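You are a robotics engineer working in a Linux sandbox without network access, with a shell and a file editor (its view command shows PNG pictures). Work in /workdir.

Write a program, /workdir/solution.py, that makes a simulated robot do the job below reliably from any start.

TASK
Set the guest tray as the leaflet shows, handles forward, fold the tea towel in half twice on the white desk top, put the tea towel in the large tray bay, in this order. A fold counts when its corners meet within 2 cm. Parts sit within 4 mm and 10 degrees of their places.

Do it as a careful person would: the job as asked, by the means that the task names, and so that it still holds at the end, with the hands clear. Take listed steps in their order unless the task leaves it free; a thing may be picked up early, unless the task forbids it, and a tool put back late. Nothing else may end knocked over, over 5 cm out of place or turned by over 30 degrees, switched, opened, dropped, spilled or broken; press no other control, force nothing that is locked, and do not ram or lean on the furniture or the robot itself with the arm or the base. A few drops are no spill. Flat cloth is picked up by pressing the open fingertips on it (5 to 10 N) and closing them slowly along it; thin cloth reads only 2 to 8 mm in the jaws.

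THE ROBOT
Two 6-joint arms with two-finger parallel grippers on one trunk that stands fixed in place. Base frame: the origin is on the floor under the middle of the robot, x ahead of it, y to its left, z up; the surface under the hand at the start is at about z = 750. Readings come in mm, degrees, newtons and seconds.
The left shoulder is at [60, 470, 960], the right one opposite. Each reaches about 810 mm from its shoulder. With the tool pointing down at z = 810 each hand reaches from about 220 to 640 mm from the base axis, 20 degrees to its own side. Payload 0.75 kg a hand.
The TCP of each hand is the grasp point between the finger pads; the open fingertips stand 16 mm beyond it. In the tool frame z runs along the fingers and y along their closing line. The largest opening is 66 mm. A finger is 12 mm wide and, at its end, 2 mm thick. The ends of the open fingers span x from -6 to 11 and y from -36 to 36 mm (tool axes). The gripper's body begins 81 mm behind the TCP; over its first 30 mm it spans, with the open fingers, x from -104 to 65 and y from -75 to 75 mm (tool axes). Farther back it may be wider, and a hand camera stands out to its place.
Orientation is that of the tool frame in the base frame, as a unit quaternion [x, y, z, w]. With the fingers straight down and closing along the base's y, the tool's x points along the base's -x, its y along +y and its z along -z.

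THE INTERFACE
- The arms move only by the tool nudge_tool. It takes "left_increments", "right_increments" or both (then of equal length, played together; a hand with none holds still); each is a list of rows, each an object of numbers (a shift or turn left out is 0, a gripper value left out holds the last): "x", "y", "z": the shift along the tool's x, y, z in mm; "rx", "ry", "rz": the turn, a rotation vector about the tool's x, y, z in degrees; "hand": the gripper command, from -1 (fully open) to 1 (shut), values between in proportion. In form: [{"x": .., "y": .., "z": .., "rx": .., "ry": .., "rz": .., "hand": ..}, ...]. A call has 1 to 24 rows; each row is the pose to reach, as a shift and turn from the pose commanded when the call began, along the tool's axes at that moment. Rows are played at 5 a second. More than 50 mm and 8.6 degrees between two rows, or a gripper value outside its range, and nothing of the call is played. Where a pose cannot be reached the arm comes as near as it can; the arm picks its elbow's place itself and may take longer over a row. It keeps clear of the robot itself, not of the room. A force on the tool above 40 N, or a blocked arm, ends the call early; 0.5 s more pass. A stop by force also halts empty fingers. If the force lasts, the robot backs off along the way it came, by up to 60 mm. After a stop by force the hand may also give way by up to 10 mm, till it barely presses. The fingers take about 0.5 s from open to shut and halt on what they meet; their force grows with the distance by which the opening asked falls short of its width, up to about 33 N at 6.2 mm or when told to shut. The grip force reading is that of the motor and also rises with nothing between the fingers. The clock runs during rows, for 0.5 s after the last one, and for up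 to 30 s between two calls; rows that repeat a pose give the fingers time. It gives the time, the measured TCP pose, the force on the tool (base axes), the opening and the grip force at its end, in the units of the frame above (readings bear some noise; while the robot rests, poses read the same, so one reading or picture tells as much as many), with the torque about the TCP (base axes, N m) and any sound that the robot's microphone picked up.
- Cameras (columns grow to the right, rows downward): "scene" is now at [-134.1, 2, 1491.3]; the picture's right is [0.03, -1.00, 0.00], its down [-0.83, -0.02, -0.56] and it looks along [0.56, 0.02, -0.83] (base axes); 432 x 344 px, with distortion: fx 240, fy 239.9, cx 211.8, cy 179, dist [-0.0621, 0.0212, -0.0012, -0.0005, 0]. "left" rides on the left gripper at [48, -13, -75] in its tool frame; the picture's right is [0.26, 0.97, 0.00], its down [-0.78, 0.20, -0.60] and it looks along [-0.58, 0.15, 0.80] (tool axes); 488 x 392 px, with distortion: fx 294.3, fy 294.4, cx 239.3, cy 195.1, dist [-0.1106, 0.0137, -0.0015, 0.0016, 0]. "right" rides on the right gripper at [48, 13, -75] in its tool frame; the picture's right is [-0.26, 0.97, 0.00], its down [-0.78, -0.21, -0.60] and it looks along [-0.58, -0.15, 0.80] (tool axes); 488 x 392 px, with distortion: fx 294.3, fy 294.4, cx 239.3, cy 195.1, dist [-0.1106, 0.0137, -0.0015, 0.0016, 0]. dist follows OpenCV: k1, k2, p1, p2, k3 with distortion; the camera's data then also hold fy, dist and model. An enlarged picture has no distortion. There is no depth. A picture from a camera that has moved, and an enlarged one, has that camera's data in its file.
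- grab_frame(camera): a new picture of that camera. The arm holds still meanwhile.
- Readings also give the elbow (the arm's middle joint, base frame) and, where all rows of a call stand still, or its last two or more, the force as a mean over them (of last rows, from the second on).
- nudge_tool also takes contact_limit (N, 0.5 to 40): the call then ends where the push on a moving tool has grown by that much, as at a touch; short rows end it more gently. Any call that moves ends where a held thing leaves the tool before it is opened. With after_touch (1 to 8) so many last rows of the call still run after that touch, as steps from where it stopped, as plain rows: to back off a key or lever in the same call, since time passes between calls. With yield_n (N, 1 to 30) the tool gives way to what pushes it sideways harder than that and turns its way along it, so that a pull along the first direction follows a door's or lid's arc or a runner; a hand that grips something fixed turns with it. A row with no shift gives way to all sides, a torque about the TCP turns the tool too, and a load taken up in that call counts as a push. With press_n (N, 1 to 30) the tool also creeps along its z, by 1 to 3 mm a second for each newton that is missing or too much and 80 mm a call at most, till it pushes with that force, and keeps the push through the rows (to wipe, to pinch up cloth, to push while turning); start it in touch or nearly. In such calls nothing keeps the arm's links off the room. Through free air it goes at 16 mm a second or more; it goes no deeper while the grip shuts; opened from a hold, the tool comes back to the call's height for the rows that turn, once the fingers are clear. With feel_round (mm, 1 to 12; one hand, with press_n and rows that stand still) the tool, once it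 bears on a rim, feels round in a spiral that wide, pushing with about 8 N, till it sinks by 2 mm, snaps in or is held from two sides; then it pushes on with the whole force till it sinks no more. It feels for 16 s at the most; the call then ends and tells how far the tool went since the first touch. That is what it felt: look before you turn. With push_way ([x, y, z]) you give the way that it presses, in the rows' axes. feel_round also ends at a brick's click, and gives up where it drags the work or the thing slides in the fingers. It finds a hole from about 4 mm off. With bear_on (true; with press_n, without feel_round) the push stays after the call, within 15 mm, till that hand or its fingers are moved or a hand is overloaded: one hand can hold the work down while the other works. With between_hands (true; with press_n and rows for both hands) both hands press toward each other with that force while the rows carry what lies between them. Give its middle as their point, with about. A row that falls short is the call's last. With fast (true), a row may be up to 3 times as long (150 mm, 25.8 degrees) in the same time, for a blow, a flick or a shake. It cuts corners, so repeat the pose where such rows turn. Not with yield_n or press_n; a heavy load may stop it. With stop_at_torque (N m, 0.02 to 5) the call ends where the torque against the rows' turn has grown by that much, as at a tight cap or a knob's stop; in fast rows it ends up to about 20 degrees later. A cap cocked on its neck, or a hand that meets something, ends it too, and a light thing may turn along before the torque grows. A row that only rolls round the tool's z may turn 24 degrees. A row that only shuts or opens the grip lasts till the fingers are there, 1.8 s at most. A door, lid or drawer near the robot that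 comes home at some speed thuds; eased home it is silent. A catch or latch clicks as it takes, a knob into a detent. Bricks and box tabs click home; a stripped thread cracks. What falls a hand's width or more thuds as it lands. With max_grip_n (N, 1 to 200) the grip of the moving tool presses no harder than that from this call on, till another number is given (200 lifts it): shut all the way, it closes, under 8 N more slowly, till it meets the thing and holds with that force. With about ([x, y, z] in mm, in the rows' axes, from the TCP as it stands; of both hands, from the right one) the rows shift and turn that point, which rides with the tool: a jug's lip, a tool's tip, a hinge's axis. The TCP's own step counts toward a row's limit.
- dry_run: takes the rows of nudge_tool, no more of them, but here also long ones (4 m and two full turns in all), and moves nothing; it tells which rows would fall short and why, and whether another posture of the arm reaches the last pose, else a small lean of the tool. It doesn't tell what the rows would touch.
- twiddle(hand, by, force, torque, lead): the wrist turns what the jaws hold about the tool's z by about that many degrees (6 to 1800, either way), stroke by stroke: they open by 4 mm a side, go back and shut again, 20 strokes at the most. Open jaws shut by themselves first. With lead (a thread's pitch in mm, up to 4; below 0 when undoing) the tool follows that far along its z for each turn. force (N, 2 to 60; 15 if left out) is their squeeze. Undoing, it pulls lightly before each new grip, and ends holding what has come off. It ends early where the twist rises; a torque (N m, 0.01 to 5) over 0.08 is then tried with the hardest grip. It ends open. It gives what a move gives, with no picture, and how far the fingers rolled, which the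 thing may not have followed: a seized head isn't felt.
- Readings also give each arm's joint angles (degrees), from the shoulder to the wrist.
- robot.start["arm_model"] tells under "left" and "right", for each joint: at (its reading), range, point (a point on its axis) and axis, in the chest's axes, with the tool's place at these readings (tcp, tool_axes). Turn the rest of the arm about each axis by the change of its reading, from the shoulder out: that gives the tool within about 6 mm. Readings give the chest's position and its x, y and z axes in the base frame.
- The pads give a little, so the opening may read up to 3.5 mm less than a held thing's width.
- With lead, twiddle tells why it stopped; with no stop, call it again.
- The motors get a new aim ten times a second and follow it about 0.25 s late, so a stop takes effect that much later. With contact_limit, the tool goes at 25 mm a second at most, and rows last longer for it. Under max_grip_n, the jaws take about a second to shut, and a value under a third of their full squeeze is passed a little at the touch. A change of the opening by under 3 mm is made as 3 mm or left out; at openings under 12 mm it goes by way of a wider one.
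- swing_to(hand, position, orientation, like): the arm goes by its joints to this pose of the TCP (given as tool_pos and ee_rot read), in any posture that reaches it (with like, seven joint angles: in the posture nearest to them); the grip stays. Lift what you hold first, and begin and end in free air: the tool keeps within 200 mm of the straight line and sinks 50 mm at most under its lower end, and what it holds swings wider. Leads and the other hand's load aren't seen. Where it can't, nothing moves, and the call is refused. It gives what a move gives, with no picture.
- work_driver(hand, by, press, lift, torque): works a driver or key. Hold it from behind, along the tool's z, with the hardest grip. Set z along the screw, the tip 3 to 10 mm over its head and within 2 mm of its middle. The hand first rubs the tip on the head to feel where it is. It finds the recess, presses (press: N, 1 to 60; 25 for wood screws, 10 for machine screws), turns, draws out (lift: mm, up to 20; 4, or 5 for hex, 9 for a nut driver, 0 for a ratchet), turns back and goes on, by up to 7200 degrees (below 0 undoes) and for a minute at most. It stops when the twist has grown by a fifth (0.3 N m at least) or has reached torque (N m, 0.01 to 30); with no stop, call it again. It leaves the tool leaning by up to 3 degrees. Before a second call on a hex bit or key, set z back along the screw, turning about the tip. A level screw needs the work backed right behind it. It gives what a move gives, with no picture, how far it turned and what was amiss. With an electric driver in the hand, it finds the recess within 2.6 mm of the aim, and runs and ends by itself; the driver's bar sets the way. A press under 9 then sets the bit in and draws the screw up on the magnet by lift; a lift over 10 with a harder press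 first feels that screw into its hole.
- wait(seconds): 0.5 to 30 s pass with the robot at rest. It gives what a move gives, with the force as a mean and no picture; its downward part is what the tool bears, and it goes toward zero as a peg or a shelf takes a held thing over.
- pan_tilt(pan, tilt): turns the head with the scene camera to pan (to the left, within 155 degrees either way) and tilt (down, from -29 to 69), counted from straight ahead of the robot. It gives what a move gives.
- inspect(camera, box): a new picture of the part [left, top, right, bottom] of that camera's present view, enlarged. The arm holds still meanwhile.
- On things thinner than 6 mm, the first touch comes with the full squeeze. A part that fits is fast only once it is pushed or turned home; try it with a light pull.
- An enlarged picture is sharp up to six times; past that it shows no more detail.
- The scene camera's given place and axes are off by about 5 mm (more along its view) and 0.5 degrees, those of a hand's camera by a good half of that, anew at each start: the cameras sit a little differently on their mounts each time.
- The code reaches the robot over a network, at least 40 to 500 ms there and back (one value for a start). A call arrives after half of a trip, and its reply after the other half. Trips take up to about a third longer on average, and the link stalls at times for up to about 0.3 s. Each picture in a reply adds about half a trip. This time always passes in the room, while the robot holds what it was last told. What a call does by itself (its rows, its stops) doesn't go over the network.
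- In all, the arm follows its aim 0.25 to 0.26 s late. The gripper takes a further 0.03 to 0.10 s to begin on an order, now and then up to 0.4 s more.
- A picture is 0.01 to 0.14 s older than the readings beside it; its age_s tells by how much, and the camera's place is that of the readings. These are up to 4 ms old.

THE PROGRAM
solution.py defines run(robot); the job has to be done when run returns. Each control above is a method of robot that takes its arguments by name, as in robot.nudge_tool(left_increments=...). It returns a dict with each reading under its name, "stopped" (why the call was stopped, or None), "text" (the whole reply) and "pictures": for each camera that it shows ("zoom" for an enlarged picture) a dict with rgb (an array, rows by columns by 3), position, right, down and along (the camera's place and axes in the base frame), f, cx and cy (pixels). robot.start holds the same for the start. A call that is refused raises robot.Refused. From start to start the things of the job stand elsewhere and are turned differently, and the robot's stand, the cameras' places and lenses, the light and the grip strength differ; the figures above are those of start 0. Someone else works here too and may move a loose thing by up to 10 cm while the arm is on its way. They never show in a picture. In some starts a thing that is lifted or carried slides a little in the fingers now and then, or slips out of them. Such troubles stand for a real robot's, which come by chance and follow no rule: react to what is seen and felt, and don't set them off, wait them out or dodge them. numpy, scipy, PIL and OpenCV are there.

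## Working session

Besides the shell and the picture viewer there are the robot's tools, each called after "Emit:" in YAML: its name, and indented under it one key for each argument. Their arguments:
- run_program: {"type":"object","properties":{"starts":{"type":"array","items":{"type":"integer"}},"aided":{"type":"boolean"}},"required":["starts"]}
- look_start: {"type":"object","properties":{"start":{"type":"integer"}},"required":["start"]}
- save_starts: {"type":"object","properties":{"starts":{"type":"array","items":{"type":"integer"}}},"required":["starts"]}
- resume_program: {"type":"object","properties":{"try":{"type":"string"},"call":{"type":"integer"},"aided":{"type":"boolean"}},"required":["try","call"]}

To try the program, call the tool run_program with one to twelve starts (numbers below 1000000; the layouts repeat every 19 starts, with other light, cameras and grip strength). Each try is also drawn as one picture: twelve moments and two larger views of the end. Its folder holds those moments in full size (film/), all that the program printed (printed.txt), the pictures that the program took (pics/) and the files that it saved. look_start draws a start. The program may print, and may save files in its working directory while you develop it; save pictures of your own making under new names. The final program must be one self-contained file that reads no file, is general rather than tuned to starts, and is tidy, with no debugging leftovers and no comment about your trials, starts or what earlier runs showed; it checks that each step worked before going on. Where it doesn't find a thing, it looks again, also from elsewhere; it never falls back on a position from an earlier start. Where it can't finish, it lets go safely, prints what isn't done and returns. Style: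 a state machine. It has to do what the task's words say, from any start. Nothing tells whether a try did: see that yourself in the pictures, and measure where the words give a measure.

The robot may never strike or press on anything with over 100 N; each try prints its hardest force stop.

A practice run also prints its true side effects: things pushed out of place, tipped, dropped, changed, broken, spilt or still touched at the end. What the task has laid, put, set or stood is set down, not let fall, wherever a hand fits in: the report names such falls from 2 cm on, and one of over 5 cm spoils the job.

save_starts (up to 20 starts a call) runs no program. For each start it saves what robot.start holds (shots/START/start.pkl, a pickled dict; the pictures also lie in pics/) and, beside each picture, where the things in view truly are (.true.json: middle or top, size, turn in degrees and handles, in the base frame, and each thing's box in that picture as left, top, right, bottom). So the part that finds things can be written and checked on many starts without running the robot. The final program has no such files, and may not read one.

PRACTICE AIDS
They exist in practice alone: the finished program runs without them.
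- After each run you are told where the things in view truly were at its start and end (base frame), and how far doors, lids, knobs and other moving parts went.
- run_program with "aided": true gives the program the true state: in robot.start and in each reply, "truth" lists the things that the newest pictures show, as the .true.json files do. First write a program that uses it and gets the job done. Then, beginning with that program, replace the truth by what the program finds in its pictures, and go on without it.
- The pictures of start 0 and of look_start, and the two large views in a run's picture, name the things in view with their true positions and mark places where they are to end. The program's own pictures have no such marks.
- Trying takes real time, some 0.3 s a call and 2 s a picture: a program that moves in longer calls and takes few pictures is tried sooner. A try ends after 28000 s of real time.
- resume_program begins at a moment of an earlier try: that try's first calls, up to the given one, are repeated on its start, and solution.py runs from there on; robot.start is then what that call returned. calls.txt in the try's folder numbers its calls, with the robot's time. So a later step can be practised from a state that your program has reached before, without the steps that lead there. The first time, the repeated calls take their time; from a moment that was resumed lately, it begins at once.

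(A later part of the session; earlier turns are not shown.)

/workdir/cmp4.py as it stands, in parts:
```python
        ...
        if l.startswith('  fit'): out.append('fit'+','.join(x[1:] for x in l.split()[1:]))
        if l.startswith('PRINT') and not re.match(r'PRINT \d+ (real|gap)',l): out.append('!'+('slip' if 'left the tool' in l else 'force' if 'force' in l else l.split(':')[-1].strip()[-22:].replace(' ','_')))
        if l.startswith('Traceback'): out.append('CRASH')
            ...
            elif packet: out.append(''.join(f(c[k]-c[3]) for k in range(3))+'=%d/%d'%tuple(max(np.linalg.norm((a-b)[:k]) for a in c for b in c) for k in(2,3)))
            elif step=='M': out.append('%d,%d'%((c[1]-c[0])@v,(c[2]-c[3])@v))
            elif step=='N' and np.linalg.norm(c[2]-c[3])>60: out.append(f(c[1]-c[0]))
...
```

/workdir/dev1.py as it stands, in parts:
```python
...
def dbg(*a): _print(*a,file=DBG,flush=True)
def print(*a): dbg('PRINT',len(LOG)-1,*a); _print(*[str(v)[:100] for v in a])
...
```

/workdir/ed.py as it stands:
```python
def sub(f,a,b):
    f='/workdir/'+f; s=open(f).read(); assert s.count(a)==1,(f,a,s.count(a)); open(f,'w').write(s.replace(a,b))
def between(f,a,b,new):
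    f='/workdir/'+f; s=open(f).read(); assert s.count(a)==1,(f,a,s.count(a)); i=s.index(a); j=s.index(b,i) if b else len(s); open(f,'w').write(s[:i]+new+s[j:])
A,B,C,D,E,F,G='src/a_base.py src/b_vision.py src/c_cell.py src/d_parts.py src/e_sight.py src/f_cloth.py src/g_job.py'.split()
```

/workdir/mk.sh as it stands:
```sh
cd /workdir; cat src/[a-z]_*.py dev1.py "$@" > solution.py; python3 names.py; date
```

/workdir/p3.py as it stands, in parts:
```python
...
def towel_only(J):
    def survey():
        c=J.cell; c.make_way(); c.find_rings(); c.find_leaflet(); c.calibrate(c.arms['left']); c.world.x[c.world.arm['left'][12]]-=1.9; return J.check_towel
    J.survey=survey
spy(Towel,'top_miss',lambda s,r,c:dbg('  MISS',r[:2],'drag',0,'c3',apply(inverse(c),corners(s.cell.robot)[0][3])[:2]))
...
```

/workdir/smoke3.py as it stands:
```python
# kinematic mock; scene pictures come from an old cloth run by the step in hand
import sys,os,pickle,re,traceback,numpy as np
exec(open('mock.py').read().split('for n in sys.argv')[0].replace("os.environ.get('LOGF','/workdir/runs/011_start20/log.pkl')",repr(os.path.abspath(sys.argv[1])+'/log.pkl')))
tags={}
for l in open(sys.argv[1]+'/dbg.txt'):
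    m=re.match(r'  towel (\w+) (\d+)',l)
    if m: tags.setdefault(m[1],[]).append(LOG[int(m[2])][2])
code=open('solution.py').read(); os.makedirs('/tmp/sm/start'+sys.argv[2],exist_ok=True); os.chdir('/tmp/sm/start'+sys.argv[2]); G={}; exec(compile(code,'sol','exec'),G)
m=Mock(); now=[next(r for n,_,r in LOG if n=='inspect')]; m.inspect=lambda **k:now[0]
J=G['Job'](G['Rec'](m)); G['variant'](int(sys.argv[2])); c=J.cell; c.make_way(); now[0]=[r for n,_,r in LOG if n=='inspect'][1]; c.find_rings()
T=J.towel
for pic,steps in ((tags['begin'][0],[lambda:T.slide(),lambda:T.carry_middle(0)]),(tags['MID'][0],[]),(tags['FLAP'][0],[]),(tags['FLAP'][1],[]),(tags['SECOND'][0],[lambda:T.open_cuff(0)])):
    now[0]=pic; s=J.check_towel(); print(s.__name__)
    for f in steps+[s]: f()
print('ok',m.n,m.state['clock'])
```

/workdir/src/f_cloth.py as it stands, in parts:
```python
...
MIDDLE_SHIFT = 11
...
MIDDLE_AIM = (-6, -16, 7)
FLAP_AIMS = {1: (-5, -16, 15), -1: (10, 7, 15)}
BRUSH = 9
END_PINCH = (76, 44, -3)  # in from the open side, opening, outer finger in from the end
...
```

View /workdir/v/a.png

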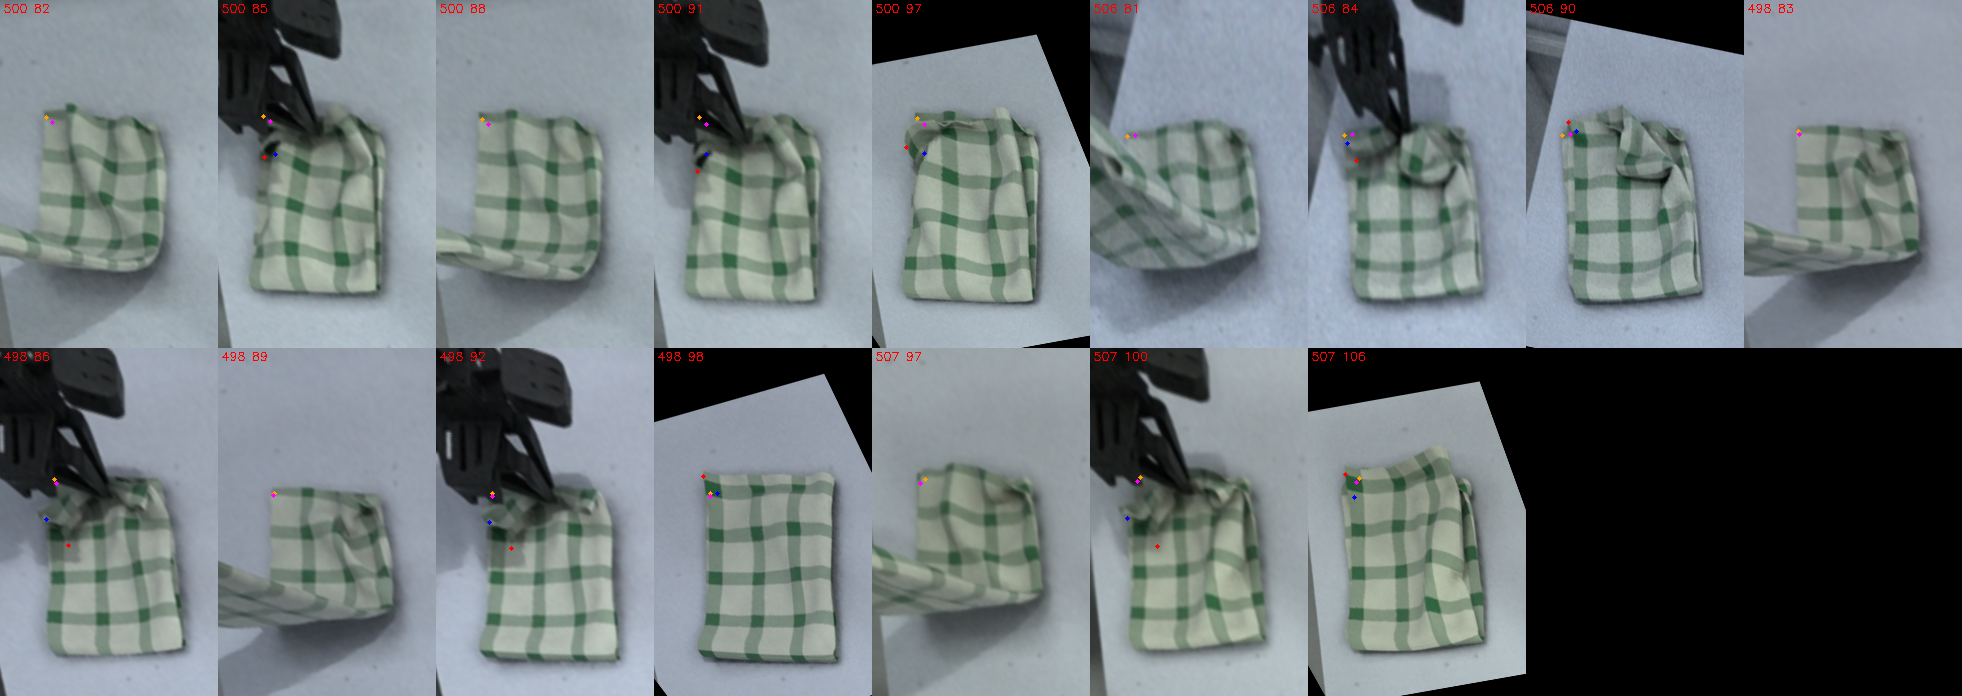

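```bash
cd /workdir && cat > e45.py <<'EOF'
from ed import *
sub(F,"-1: (10, 7, 15)}\nBRUSH = 9","-1: (8, 3, 15)}\nBRUSH = 8.5")
sub('p3.py',"    J.survey=survey","    J.survey=survey; J.cell.check_things=lambda:None; J.parts.all_set=lambda:True")
EOF
python3 e45.py; cat > p4.py <<'EOF'
STARTS=[513+k for k in (4,1,6,12,13,8,10,11,7,3,15,2)]
def variant(n):
    global MIDDLE_SHIFT,MIDDLE_AIM,END_PINCH
    k=STARTS.index(n); MIDDLE_SHIFT,a=((14,-6),(11,-1),(14,-2))[k%3]; MIDDLE_AIM=(a,-16,7); END_PINCH=((63,70)[k//3%2],44,-3)
    dbg('VARIANT',MIDDLE_SHIFT,a,END_PINCH[0])
EOF
sed -i "s/out.append('%d,%d'%((c\[1\]-c\[0\])@v,(c\[2\]-c\[3\])@v))/out.append(f(c[1]-c[0])+f(c[2]-c[3]))/; s/(real|gap)/(real|gap|All)/" cmp4.py
sh mk.sh p3.py p4.py && OMP_NUM_THREADS=1 python3 smoke3.py runs/022_start207 517; python3 -c "print([513+k for k in (4,1,6,12,13,8,10,11,7,3,15,2)])"
```

```text
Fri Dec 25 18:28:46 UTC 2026
carry_middle
lay_near_flap
lay_near_flap
fold_across
move_to_bay
ok 93 266.69999999999436
[517, 514, 519, 525, 526, 521, 523, 524, 520, 516, 528, 515]
```

Emit:
run_program:
  starts: [517,514,519,525,526,521,523,524,520,516,528,515]
  aided: true

```text
start 517: the program ran to its end; ended at 319 s after 119 calls; force stops 0; side effects: none; picture: runs/040_start517/film.png
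truly, at the start (base frame, mm): guest tray middle [408.0, 18.0, 760.0], turned -93.0 degrees; red cup holder middle [521.0, -428.0, 770.0], turned -84.0 degrees; small white cup middle [294.0, -300.0, 786.0], turned -90.0 degrees; yellow cup holder middle [350.0, -421.0, 770.0], turned 107.0 degrees; small white cup middle [386.0, -288.0, 786.0], turned -80.0 degrees; green cup holder middle [540.0, -195.0, 776.0], turned 180.0 degrees; small white cup middle [696.0, -331.0, 780.0], turned -74.0 degrees; blue cup holder middle [376.0, -195.0, 776.0], turned 180.0 degrees; small white cup middle [485.0, -294.0, 786.0], turned -11.0 degrees; tea towel middle [503.0, 400.0, 751.0], its own corners [[328.0, 583.0, 752.0], [271.0, 293.0, 751.0], [681.0, 216.0, 754.0], [733.0, 509.0, 752.0]], 99% lying open; white desk top top [507.0, 34.0, 750.0], turned -90.0 degrees; large tray bay top [354.0, 21.0, 755.0], turned -93.0 degrees; cup board middle [414.0, -250.0, 753.0], turned -90.0 degrees; tray leaflet middle [703.0, -58.0, 883.0], turned -89.0 degrees
truly, at the end (base frame, mm): guest tray middle [408.0, 18.0, 760.0], turned -93.0 degrees; red cup holder middle [521.0, -428.0, 770.0], turned -84.0 degrees; small white cup middle [294.0, -300.0, 786.0], turned -90.0 degrees; yellow cup holder middle [350.0, -421.0, 770.0], turned 107.0 degrees; small white cup middle [386.0, -288.0, 786.0], turned -80.0 degrees; green cup holder middle [540.0, -195.0, 776.0], turned 180.0 degrees; small white cup middle [696.0, -331.0, 780.0], turned -74.0 degrees; blue cup holder middle [376.0, -195.0, 776.0], turned 180.0 degrees; small white cup middle [485.0, -294.0, 786.0], turned -11.0 degrees; tea towel middle [354.0, 19.0, 760.0], its own corners [[280.0, 120.0, 771.0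], [290.0, 118.0, 756.0], [286.0, 113.0, 761.0], [294.0, 121.0, 756.0]], 26% lying open; white desk top top [507.0, 34.0, 750.0], turned -90.0 degrees; large tray bay top [354.0, 21.0, 755.0], turned -93.0 degrees; cup board middle [414.0, -250.0, 753.0], turned -90.0 degrees
All done.
gap 14
real 1257 cpu 7

start 514: the program ran to its end; ended at 282 s after 111 calls; force stops 0; side effects: none; picture: runs/040_start514/film.png
truly, at the start (base frame, mm): guest tray middle [415.0, 36.0, 760.0], turned -87.0 degrees; red cup holder middle [460.0, -414.0, 770.0], turned 89.0 degrees; small white cup middle [322.0, -282.0, 786.0], turned -82.0 degrees; yellow cup holder middle [599.0, -400.0, 770.0], turned -87.0 degrees; small white cup middle [362.0, -413.0, 780.0], turned -138.0 degrees; green cup holder middle [540.0, -195.0, 776.0], turned 180.0 degrees; small white cup middle [484.0, -293.0, 786.0], turned 28.0 degrees; blue cup holder middle [376.0, -195.0, 776.0], turned 180.0 degrees; small white cup middle [460.0, -173.0, 786.0], turned 16.0 degrees; tea towel middle [515.0, 358.0, 751.0], its own corners [[315.0, 513.0, 752.0], [301.0, 219.0, 751.0], [718.0, 202.0, 754.0], [727.0, 500.0, 752.0]], 99% lying open; white desk top top [507.0, 34.0, 750.0], turned -90.0 degrees; large tray bay top [361.0, 33.0, 755.0], turned -87.0 degrees; cup board middle [414.0, -250.0, 753.0], turned -90.0 degrees; tray leaflet middle [702.0, -59.0, 883.0], turned -88.0 degrees
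truly, at the end (base frame, mm): guest tray middle [415.0, 36.0, 760.0], turned -87.0 degrees; red cup holder middle [460.0, -414.0, 770.0], turned 89.0 degrees; small white cup middle [322.0, -282.0, 786.0], turned -82.0 degrees; yellow cup holder middle [599.0, -400.0, 770.0], turned -87.0 degrees; small white cup middle [362.0, -413.0, 780.0], turned -138.0 degrees; green cup holder middle [540.0, -195.0, 776.0], turned 180.0 degrees; small white cup middle [484.0, -293.0, 786.0], turned 28.0 degrees; blue cup holder middle [376.0, -195.0, 776.0], turned 180.0 degrees; small white cup middle [460.0, -173.0, 786.0], turned 16.0 degrees; tea towel middle [362.0, 18.0, 760.0], its own corners [[281.0, 111.0, 764.0], [283.0, 105.0, 759.0], [283.0, 107.0, 757.0], [284.0, 108.0, 756.0]], 26% lying open; white desk top top [507.0, 34.0, 750.0], turned -90.0 degrees; large tray bay top [361.0, 33.0, 755.0], turned -87.0 degrees; cup board middle [414.0, -250.0, 753.0], turned -90.0 degrees
All done.
gap 6
real 1176 cpu 7

start 519: the program ran to its end; ended at 306 s after 109 calls; force stops 0; side effects: none; picture: runs/040_start519/film.png
truly, at the start (base frame, mm): guest tray middle [364.0, -30.0, 760.0], turned -90.0 degrees; red cup holder middle [281.0, -451.0, 770.0], turned 72.0 degrees; small white cup middle [244.0, -350.0, 786.0], turned -90.0 degrees; yellow cup holder middle [244.0, -245.0, 776.0], turned -180.0 degrees; small white cup middle [384.0, -339.0, 786.0], turned 169.0 degrees; green cup holder middle [439.0, -239.0, 776.0], turned 55.0 degrees; small white cup middle [450.0, -468.0, 780.0], turned 2.0 degrees; blue cup holder middle [326.0, -245.0, 776.0], turned -180.0 degrees; small white cup middle [666.0, -360.0,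 780.0], turned -66.0 degrees; tea towel middle [487.0, 371.0, 751.0], its own corners [[303.0, 545.0, 752.0], [260.0, 253.0, 751.0], [673.0, 196.0, 754.0], [712.0, 491.0, 752.0]], 99% lying open; white desk top top [457.0, -16.0, 750.0], turned -90.0 degrees; large tray bay top [310.0, -30.0, 755.0], turned -90.0 degrees; cup board middle [364.0, -300.0, 753.0], turned -90.0 degrees; tray leaflet middle [648.0, -92.0, 883.0], turned -88.0 degrees
truly, at the end (base frame, mm): guest tray middle [364.0, -30.0, 760.0], turned -90.0 degrees; red cup holder middle [281.0, -451.0, 770.0], turned 72.0 degrees; small white cup middle [244.0, -350.0, 786.0], turned -90.0 degrees; yellow cup holder middle [244.0, -245.0, 776.0], turned -180.0 degrees; small white cup middle [384.0, -339.0, 786.0], turned 169.0 degrees; green cup holder middle [439.0, -239.0, 776.0], turned 55.0 degrees; small white cup middle [450.0, -468.0, 780.0], turned 2.0 degrees; blue cup holder middle [326.0, -245.0, 776.0], turned -180.0 degrees; small white cup middle [666.0, -360.0, 780.0], turned -66.0 degrees; tea towel middle [311.0, -34.0, 759.0], its own corners [[230.0, 61.0, 769.0], [237.0, 59.0, 757.0], [241.0, 62.0, 761.0], [238.0, 63.0, 756.0]], 26% lying open; white desk top top [457.0, -16.0, 750.0], turned -90.0 degrees; large tray bay top [310.0, -30.0, 755.0], turned -90.0 degrees; cup board middle [364.0, -300.0, 753.0], turned -90.0 degrees
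All done.
gap 11
real 1262 cpu 7

start 525: the program ran to its end; ended at 346 s after 140 calls; force stops 0; side effects: none; picture: runs/040_start525/film.png
truly, at the start (base frame, mm): guest tray middle [403.0, 24.0, 760.0], turned -91.0 degrees; red cup holder middle [435.0, -192.0, 776.0], turned -179.0 degrees; small white cup middle [292.0, -403.0, 780.0], turned 45.0 degrees; yellow cup holder middle [271.0, -194.0, 776.0], turned -179.0 degrees; small white cup middle [394.0, -293.0, 786.0], turned -80.0 degrees; green cup holder middle [517.0, -191.0, 776.0], turned -179.0 degrees; small white cup middle [459.0, -427.0, 780.0], turned -161.0 degrees; blue cup holder middle [353.0, -193.0, 776.0], turned -179.0 degrees; small white cup middle [497.0, -279.0, 786.0], turned 87.0 degrees; tea towel middle [527.0, 429.0, 751.0], its own corners [[290.0, 517.0, 752.0], [364.0, 232.0, 751.0], [767.0, 341.0, 754.0], [686.0, 628.0, 752.0]], 99% lying open; white desk top top [507.0, 34.0, 750.0], turned -90.0 degrees; large tray bay top [349.0, 24.0, 755.0], turned -91.0 degrees; cup board middle [392.0, -247.0, 753.0], turned -89.0 degrees; tray leaflet middle [705.0, -74.0, 883.0], turned -92.0 degrees
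truly, at the end (base frame, mm): guest tray middle [403.0, 24.0, 760.0], turned -91.0 degrees; red cup holder middle [435.0, -192.0, 776.0], turned -179.0 degrees; small white cup middle [292.0, -403.0, 780.0], turned 45.0 degrees; yellow cup holder middle [271.0, -194.0, 776.0], turned -179.0 degrees; small white cup middle [394.0, -293.0, 786.0], turned -80.0 degrees; green cup holder middle [517.0, -191.0, 776.0], turned -179.0 degrees; small white cup middle [459.0, -427.0, 780.0], turned -161.0 degrees; blue cup holder middle [353.0, -193.0, 776.0], turned -179.0 degrees; small white cup middle [497.0, -279.0, 786.0], turned 87.0 degrees; tea towel middle [348.0, 12.0, 760.0], its own corners [[279.0, 112.0, 773.0], [281.0, 117.0, 756.0], [274.0, 104.0, 757.0], [276.0, 105.0, 756.0]], 25% lying open; white desk top top [507.0, 34.0, 750.0], turned -90.0 degrees; large tray bay top [349.0, 24.0, 755.0], turned -91.0 degrees; cup board middle [392.0, -247.0, 753.0], turned -89.0 degrees
All done.
gap 15
real 1442 cpu 9

start 526: the program ran to its end; ended at 336 s after 135 calls; force stops 0; side effects: none; picture: runs/040_start526/film.png
truly, at the start (base frame, mm): guest tray middle [413.0, 27.0, 760.0], turned -92.0 degrees; red cup holder middle [458.0, -195.0, 776.0], turned -180.0 degrees; small white cup middle [294.0, -300.0, 786.0], turned -90.0 degrees; yellow cup holder middle [294.0, -195.0, 776.0], turned -180.0 degrees; small white cup middle [324.0, -408.0, 780.0], turned -148.0 degrees; green cup holder middle [540.0, -195.0, 776.0], turned -180.0 degrees; small white cup middle [458.0, -300.0, 786.0], turned -90.0 degrees; blue cup holder middle [376.0, -195.0, 776.0], turned -180.0 degrees; small white cup middle [636.0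, -386.0, 780.0], turned -70.0 degrees; tea towel middle [498.0, 432.0, 751.0], its own corners [[302.0, 592.0, 752.0], [281.0, 298.0, 751.0], [697.0, 272.0, 754.0], [713.0, 568.0, 752.0]], 99% lying open; white desk top top [507.0, 35.0, 750.0], turned -90.0 degrees; large tray bay top [359.0, 30.0, 755.0], turned -92.0 degrees; cup board middle [414.0, -250.0, 753.0], turned -90.0 degrees; tray leaflet middle [699.0, -60.0, 883.0], turned -90.0 degrees
truly, at the end (base frame, mm): guest tray middle [413.0, 27.0, 760.0], turned -92.0 degrees; red cup holder middle [458.0, -195.0, 776.0], turned -180.0 degrees; small white cup middle [294.0, -300.0, 786.0], turned -90.0 degrees; yellow cup holder middle [294.0, -195.0, 776.0], turned -180.0 degrees; small white cup middle [324.0, -408.0, 780.0], turned -148.0 degrees; green cup holder middle [540.0, -195.0, 776.0], turned -180.0 degrees; small white cup middle [458.0, -300.0, 786.0], turned -90.0 degrees; blue cup holder middle [376.0, -195.0, 776.0], turned -180.0 degrees; small white cup middle [636.0, -386.0, 780.0], turned -70.0 degrees; tea towel middle [360.0, 26.0, 761.0], its own corners [[285.0, 118.0, 770.0], [290.0, 126.0, 756.0], [281.0, 114.0, 761.0], [298.0, 127.0, 756.0]], 24% lying open; white desk top top [507.0, 35.0, 750.0], turned -90.0 degrees; large tray bay top [359.0, 30.0, 755.0], turned -92.0 degrees; cup board middle [414.0, -250.0, 753.0], turned -90.0 degrees
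All done.
gap 21
real 1218 cpu 8

start 521: the program ran to its end; ended at 309 s after 122 calls; force stops 0; side effects: none; picture: runs/040_start521/film.png
truly, at the start (base frame, mm): guest tray middle [368.0, -18.0, 760.0], turned -87.0 degrees; red cup holder middle [415.0, -346.0, 776.0], turned -95.0 degrees; small white cup middle [249.0, -481.0, 780.0], turned 68.0 degrees; yellow cup holder middle [244.0, -245.0, 776.0], turned 180.0 degrees; small white cup middle [326.0, -350.0, 786.0], turned -90.0 degrees; green cup holder middle [456.0, -252.0, 776.0], turned 19.0 degrees; small white cup middle [334.0, -480.0, 780.0], turned -171.0 degrees; blue cup holder middle [329.0, -236.0, 776.0], turned -94.0 degrees; small white cup middle [621.0, -379.0, 780.0], turned 63.0 degrees; tea towel middle [464.0, 397.0, 751.0], its own corners [[247.0, 527.0, 752.0], [268.0, 233.0, 751.0], [684.0, 267.0, 754.0], [657.0, 563.0, 752.0]], 99% lying open; white desk top top [457.0, -16.0, 750.0], turned -90.0 degrees; large tray bay top [314.0, -20.0, 755.0], turned -87.0 degrees; cup board middle [364.0, -300.0, 753.0], turned -90.0 degrees; tray leaflet middle [651.0, -101.0, 883.0], turned -90.0 degrees
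truly, at the end (base frame, mm): guest tray middle [368.0, -18.0, 760.0], turned -87.0 degrees; red cup holder middle [415.0, -346.0, 776.0], turned -95.0 degrees; small white cup middle [249.0, -481.0, 780.0], turned 68.0 degrees; yellow cup holder middle [244.0, -245.0, 776.0], turned 180.0 degrees; small white cup middle [326.0, -350.0, 786.0], turned -90.0 degrees; green cup holder middle [456.0, -252.0, 776.0], turned 19.0 degrees; small white cup middle [334.0, -480.0, 780.0], turned -171.0 degrees; blue cup holder middle [329.0, -236.0, 776.0], turned -94.0 degrees; small white cup middle [621.0, -379.0, 780.0], turned 63.0 degrees; tea towel middle [311.0, -29.0, 760.0], its own corners [[232.0, 62.0, 772.0], [238.0, 64.0, 756.0], [232.0, 62.0, 758.0], [232.0, 62.0, 756.0]], 25% lying open; white desk top top [457.0, -16.0, 750.0], turned -90.0 degrees; large tray bay top [314.0, -20.0, 755.0], turned -87.0 degrees; cup board middle [364.0, -300.0, 753.0], turned -90.0 degrees
All done.
gap 6
real 1300 cpu 7

start 523: the program ran to its end; ended at 285 s after 109 calls; force stops 0; side effects: none; picture: runs/040_start523/film.png
truly, at the start (base frame, mm): guest tray middle [395.0, 26.0, 760.0], turned -92.0 degrees; red cup holder middle [443.0, -190.0, 776.0], turned -178.0 degrees; small white cup middle [452.0, -410.0, 780.0], turned 20.0 degrees; yellow cup holder middle [280.0, -195.0, 776.0], turned -178.0 degrees; small white cup middle [318.0, -336.0, 786.0], turned -35.0 degrees; green cup holder middle [525.0, -188.0, 776.0], turned -178.0 degrees; small white cup middle [414.0, -286.0, 786.0], turned 117.0 degrees; blue cup holder middle [362.0, -193.0, 776.0], turned -178.0 degrees; small white cup middle [599.0, -389.0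, 780.0], turned 2.0 degrees; tea towel middle [518.0, 359.0, 751.0], its own corners [[303.0, 492.0, 752.0], [320.0, 198.0, 751.0], [736.0, 225.0, 754.0], [714.0, 522.0, 752.0]], 99% lying open; white desk top top [507.0, 34.0, 750.0], turned -90.0 degrees; large tray bay top [341.0, 27.0, 755.0], turned -92.0 degrees; cup board middle [401.0, -246.0, 753.0], turned -88.0 degrees; tray leaflet middle [704.0, -74.0, 883.0], turned -89.0 degrees
truly, at the end (base frame, mm): guest tray middle [395.0, 26.0, 760.0], turned -92.0 degrees; red cup holder middle [443.0, -190.0, 776.0], turned -178.0 degrees; small white cup middle [452.0, -410.0, 780.0], turned 20.0 degrees; yellow cup holder middle [280.0, -195.0, 776.0], turned -178.0 degrees; small white cup middle [318.0, -336.0, 786.0], turned -35.0 degrees; green cup holder middle [525.0, -188.0, 776.0], turned -178.0 degrees; small white cup middle [414.0, -286.0, 786.0], turned 117.0 degrees; blue cup holder middle [362.0, -193.0, 776.0], turned -178.0 degrees; small white cup middle [599.0, -389.0, 780.0], turned 2.0 degrees; tea towel middle [343.0, 28.0, 760.0], its own corners [[255.0, 115.0, 766.0], [271.0, 129.0, 756.0], [271.0, 121.0, 758.0], [269.0, 121.0, 756.0]], 26% lying open; white desk top top [507.0, 34.0, 750.0], turned -90.0 degrees; large tray bay top [341.0, 27.0, 755.0], turned -92.0 degrees; cup board middle [401.0, -246.0, 753.0], turned -88.0 degrees
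All done.
gap 21
real 1174 cpu 7

start 524: the program ran to its end; ended at 283 s after 111 calls; force stops 0; side effects: none; picture: runs/040_start524/film.png
truly, at the start (base frame, mm): guest tray middle [399.0, 32.0, 760.0], turned -87.0 degrees; red cup holder middle [445.0, -179.0, 776.0], turned 179.0 degrees; small white cup middle [317.0, -272.0, 786.0], turned -57.0 degrees; yellow cup holder middle [281.0, -178.0, 776.0], turned 179.0 degrees; small white cup middle [348.0, -384.0, 780.0], turned 157.0 degrees; green cup holder middle [523.0, -247.0, 776.0], turned 7.0 degrees; small white cup middle [444.0, -284.0, 786.0], turned -91.0 degrees; blue cup holder middle [363.0, -179.0, 776.0], turned 179.0 degrees; small white cup middle [526.0, -342.0, 783.0], turned 169.0 degrees; tea towel middle [525.0, 413.0, 751.0], its own corners [[300.0, 528.0, 752.0], [340.0, 236.0, 751.0], [753.0, 298.0, 754.0], [707.0, 591.0, 752.0]], 99% lying open; white desk top top [507.0, 34.0, 750.0], turned -90.0 degrees; large tray bay top [345.0, 29.0, 755.0], turned -87.0 degrees; cup board middle [401.0, -234.0, 753.0], turned -91.0 degrees
truly, at the end (base frame, mm): guest tray middle [399.0, 32.0, 760.0], turned -87.0 degrees; red cup holder middle [445.0, -179.0, 776.0], turned 179.0 degrees; small white cup middle [317.0, -272.0, 786.0], turned -57.0 degrees; yellow cup holder middle [281.0, -178.0, 776.0], turned 179.0 degrees; small white cup middle [348.0, -384.0, 780.0], turned 157.0 degrees; green cup holder middle [523.0, -247.0, 776.0], turned 7.0 degrees; small white cup middle [444.0, -284.0, 786.0], turned -91.0 degrees; blue cup holder middle [363.0, -179.0, 776.0], turned 179.0 degrees; small white cup middle [526.0, -342.0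, 783.0], turned 169.0 degrees; tea towel middle [344.0, 20.0, 760.0], its own corners [[264.0, 118.0, 768.0], [268.0, 114.0, 756.0], [267.0, 110.0, 758.0], [267.0, 111.0, 756.0]], 25% lying open; white desk top top [507.0, 34.0, 750.0], turned -90.0 degrees; large tray bay top [345.0, 29.0, 755.0], turned -87.0 degrees; cup board middle [401.0, -234.0, 753.0], turned -91.0 degrees
All done.
gap 9
real 1296 cpu 7

start 520: the program ran to its end; ended at 270 s after 114 calls; force stops 0; side effects: none; picture: runs/040_start520/film.png
truly, at the start (base frame, mm): guest tray middle [400.0, 49.0, 760.0], turned -93.0 degrees; red cup holder middle [450.0, -175.0, 776.0], turned 179.0 degrees; small white cup middle [455.0, -429.0, 780.0], turned 83.0 degrees; yellow cup holder middle [287.0, -172.0, 776.0], turned 179.0 degrees; small white cup middle [458.0, -267.0, 786.0], turned -6.0 degrees; green cup holder middle [643.0, -411.0, 770.0], turned 89.0 degrees; small white cup middle [542.0, -251.0, 786.0], turned 152.0 degrees; blue cup holder middle [365.0, -169.0, 776.0], turned 9.0 degrees; small white cup middle [546.0, -170.0, 786.0], turned -87.0 degrees; tea towel middle [496.0, 405.0, 751.0], its own corners [[340.0, 605.0, 752.0], [253.0, 323.0, 751.0], [653.0, 204.0, 754.0], [735.0, 490.0, 752.0]], 99% lying open; white desk top top [507.0, 34.0, 750.0], turned -90.0 degrees; large tray bay top [346.0, 52.0, 755.0], turned -93.0 degrees; cup board middle [405.0, -229.0, 753.0], turned -91.0 degrees
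truly, at the end (base frame, mm): guest tray middle [400.0, 49.0, 760.0], turned -93.0 degrees; red cup holder middle [450.0, -175.0, 776.0], turned 179.0 degrees; small white cup middle [455.0, -429.0, 780.0], turned 83.0 degrees; yellow cup holder middle [287.0, -172.0, 776.0], turned 179.0 degrees; small white cup middle [458.0, -267.0, 786.0], turned -6.0 degrees; green cup holder middle [643.0, -411.0, 770.0], turned 89.0 degrees; small white cup middle [542.0, -251.0, 786.0], turned 152.0 degrees; blue cup holder middle [365.0, -169.0, 776.0], turned 9.0 degrees; small white cup middle [546.0, -170.0, 786.0], turned -87.0 degrees; tea towel middle [345.0, 48.0, 760.0], its own corners [[272.0, 142.0, 769.0], [287.0, 137.0, 759.0], [284.0, 151.0, 758.0], [275.0, 149.0, 756.0]], 25% lying open; white desk top top [507.0, 34.0, 750.0], turned -90.0 degrees; large tray bay top [346.0, 52.0, 755.0], turned -93.0 degrees; cup board middle [405.0, -229.0, 753.0], turned -91.0 degrees
All done.
gap 17
real 1116 cpu 7

start 516: the program ran to its end; ended at 377 s after 137 calls; force stops 0; side effects: none; picture: runs/040_start516/film.png
truly, at the start (base frame, mm): guest tray middle [401.0, 16.0, 760.0], turned -89.0 degrees; red cup holder middle [472.0, -419.0, 770.0], turned -106.0 degrees; small white cup middle [294.0, -300.0, 786.0], turned -90.0 degrees; yellow cup holder middle [294.0, -195.0, 776.0], turned 180.0 degrees; small white cup middle [460.0, -302.0, 786.0], turned -69.0 degrees; green cup holder middle [478.0, -196.0, 776.0], turned 119.0 degrees; small white cup middle [674.0, -350.0, 780.0], turned 1.0 degrees; blue cup holder middle [376.0, -195.0, 776.0], turned 180.0 degrees; small white cup middle [540.0, -300.0, 786.0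], turned -90.0 degrees; tea towel middle [502.0, 405.0, 751.0], its own corners [[327.0, 587.0, 752.0], [270.0, 297.0, 751.0], [680.0, 222.0, 754.0], [732.0, 515.0, 752.0]], 99% lying open; white desk top top [507.0, 34.0, 750.0], turned -90.0 degrees; large tray bay top [346.0, 15.0, 755.0], turned -89.0 degrees; cup board middle [414.0, -250.0, 753.0], turned -90.0 degrees; tray leaflet middle [704.0, -37.0, 883.0], turned -88.0 degrees
truly, at the end (base frame, mm): guest tray middle [401.0, 16.0, 760.0], turned -89.0 degrees; red cup holder middle [472.0, -419.0, 770.0], turned -106.0 degrees; small white cup middle [294.0, -300.0, 786.0], turned -90.0 degrees; yellow cup holder middle [294.0, -195.0, 776.0], turned 180.0 degrees; small white cup middle [460.0, -302.0, 786.0], turned -69.0 degrees; green cup holder middle [478.0, -196.0, 776.0], turned 119.0 degrees; small white cup middle [674.0, -350.0, 780.0], turned 1.0 degrees; blue cup holder middle [376.0, -195.0, 776.0], turned 180.0 degrees; small white cup middle [540.0, -300.0, 786.0], turned -90.0 degrees; tea towel middle [347.0, 8.0, 760.0], its own corners [[271.0, 96.0, 774.0], [272.0, 98.0, 757.0], [274.0, 107.0, 757.0], [274.0, 107.0, 756.0]], 25% lying open; white desk top top [507.0, 34.0, 750.0], turned -90.0 degrees; large tray bay top [346.0, 15.0, 755.0], turned -89.0 degrees; cup board middle [414.0, -250.0, 753.0], turned -90.0 degrees
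All done.
gap 11
real 1496 cpu 8

start 528: the program ran to its end; ended at 308 s after 110 calls; force stops 0; side effects: none; picture: runs/040_start528/film.png
truly, at the start (base frame, mm): guest tray middle [403.0, 18.0, 760.0], turned -89.0 degrees; red cup holder middle [458.0, -195.0, 776.0], turned -180.0 degrees; small white cup middle [485.0, -422.0, 780.0], turned -79.0 degrees; yellow cup holder middle [294.0, -195.0, 776.0], turned -180.0 degrees; small white cup middle [355.0, -329.0, 786.0], turned 89.0 degrees; green cup holder middle [540.0, -195.0, 776.0], turned -180.0 degrees; small white cup middle [458.0, -300.0, 786.0], turned -90.0 degrees; blue cup holder middle [376.0, -195.0, 776.0], turned -180.0 degrees; small white cup middle [540.0, -300.0, 786.0], turned -90.0 degrees; tea towel middle [546.0, 355.0, 751.0], its own corners [[322.0, 473.0, 752.0], [359.0, 180.0, 751.0], [772.0, 237.0, 754.0], [729.0, 532.0, 752.0]], 99% lying open; white desk top top [507.0, 35.0, 750.0], turned -90.0 degrees; large tray bay top [348.0, 17.0, 755.0], turned -89.0 degrees; cup board middle [414.0, -250.0, 753.0], turned -90.0 degrees; tray leaflet middle [703.0, -63.0, 883.0], turned -90.0 degrees
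truly, at the end (base frame, mm): guest tray middle [403.0, 18.0, 760.0], turned -89.0 degrees; red cup holder middle [458.0, -195.0, 776.0], turned -180.0 degrees; small white cup middle [485.0, -422.0, 780.0], turned -79.0 degrees; yellow cup holder middle [294.0, -195.0, 776.0], turned -180.0 degrees; small white cup middle [355.0, -329.0, 786.0], turned 89.0 degrees; green cup holder middle [540.0, -195.0, 776.0], turned -180.0 degrees; small white cup middle [458.0, -300.0, 786.0], turned -90.0 degrees; blue cup holder middle [376.0, -195.0, 776.0], turned -180.0 degrees; small white cup middle [540.0, -300.0, 786.0], turned -90.0 degrees; tea towel middle [348.0, 5.0, 760.0], its own corners [[270.0, 99.0, 766.0], [275.0, 100.0, 758.0], [275.0, 101.0, 757.0], [274.0, 100.0, 756.0]], 25% lying open; white desk top top [507.0, 35.0, 750.0], turned -90.0 degrees; large tray bay top [348.0, 17.0, 755.0], turned -89.0 degrees; cup board middle [414.0, -250.0, 753.0], turned -90.0 degrees
All done.
gap 5
real 1205 cpu 7

start 515: the program ran to its end; ended at 274 s after 111 calls; force stops 0; side effects: none; picture: runs/040_start515/film.png
truly, at the start (base frame, mm): guest tray middle [408.0, 26.0, 760.0], turned -93.0 degrees; red cup holder middle [467.0, -189.0, 776.0], turned -179.0 degrees; small white cup middle [305.0, -298.0, 786.0], turned -89.0 degrees; yellow cup holder middle [303.0, -193.0, 776.0], turned -179.0 degrees; small white cup middle [296.0, -388.0, 780.0], turned -143.0 degrees; green cup holder middle [467.0, -397.0, 770.0], turned -1.0 degrees; small white cup middle [583.0, -402.0, 780.0], turned 150.0 degrees; blue cup holder middle [385.0, -191.0, 776.0], turned -179.0 degrees; small white cup middle [386.0, -290.0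, 786.0], turned -3.0 degrees; tea towel middle [519.0, 411.0, 751.0], its own corners [[313.0, 558.0, 752.0], [311.0, 263.0, 751.0], [728.0, 264.0, 754.0], [725.0, 561.0, 752.0]], 99% lying open; white desk top top [507.0, 34.0, 750.0], turned -90.0 degrees; large tray bay top [353.0, 29.0, 755.0], turned -93.0 degrees; cup board middle [424.0, -245.0, 753.0], turned -89.0 degrees; tray leaflet middle [699.0, -60.0, 883.0], turned -90.0 degrees
truly, at the end (base frame, mm): guest tray middle [408.0, 26.0, 760.0], turned -93.0 degrees; red cup holder middle [467.0, -189.0, 776.0], turned -179.0 degrees; small white cup middle [305.0, -298.0, 786.0], turned -89.0 degrees; yellow cup holder middle [303.0, -193.0, 776.0], turned -179.0 degrees; small white cup middle [296.0, -388.0, 780.0], turned -143.0 degrees; green cup holder middle [467.0, -397.0, 770.0], turned -1.0 degrees; small white cup middle [583.0, -402.0, 780.0], turned 150.0 degrees; blue cup holder middle [385.0, -191.0, 776.0], turned -179.0 degrees; small white cup middle [386.0, -290.0, 786.0], turned -3.0 degrees; tea towel middle [350.0, 16.0, 760.0], its own corners [[276.0, 115.0, 775.0], [281.0, 121.0, 756.0], [281.0, 109.0, 758.0], [282.0, 110.0, 756.0]], 26% lying open; white desk top top [507.0, 34.0, 750.0], turned -90.0 degrees; large tray bay top [353.0, 29.0, 755.0], turned -93.0 degrees; cup board middle [424.0, -245.0, 753.0], turned -89.0 degrees
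All done.
gap 12
real 1230 cpu 7
```

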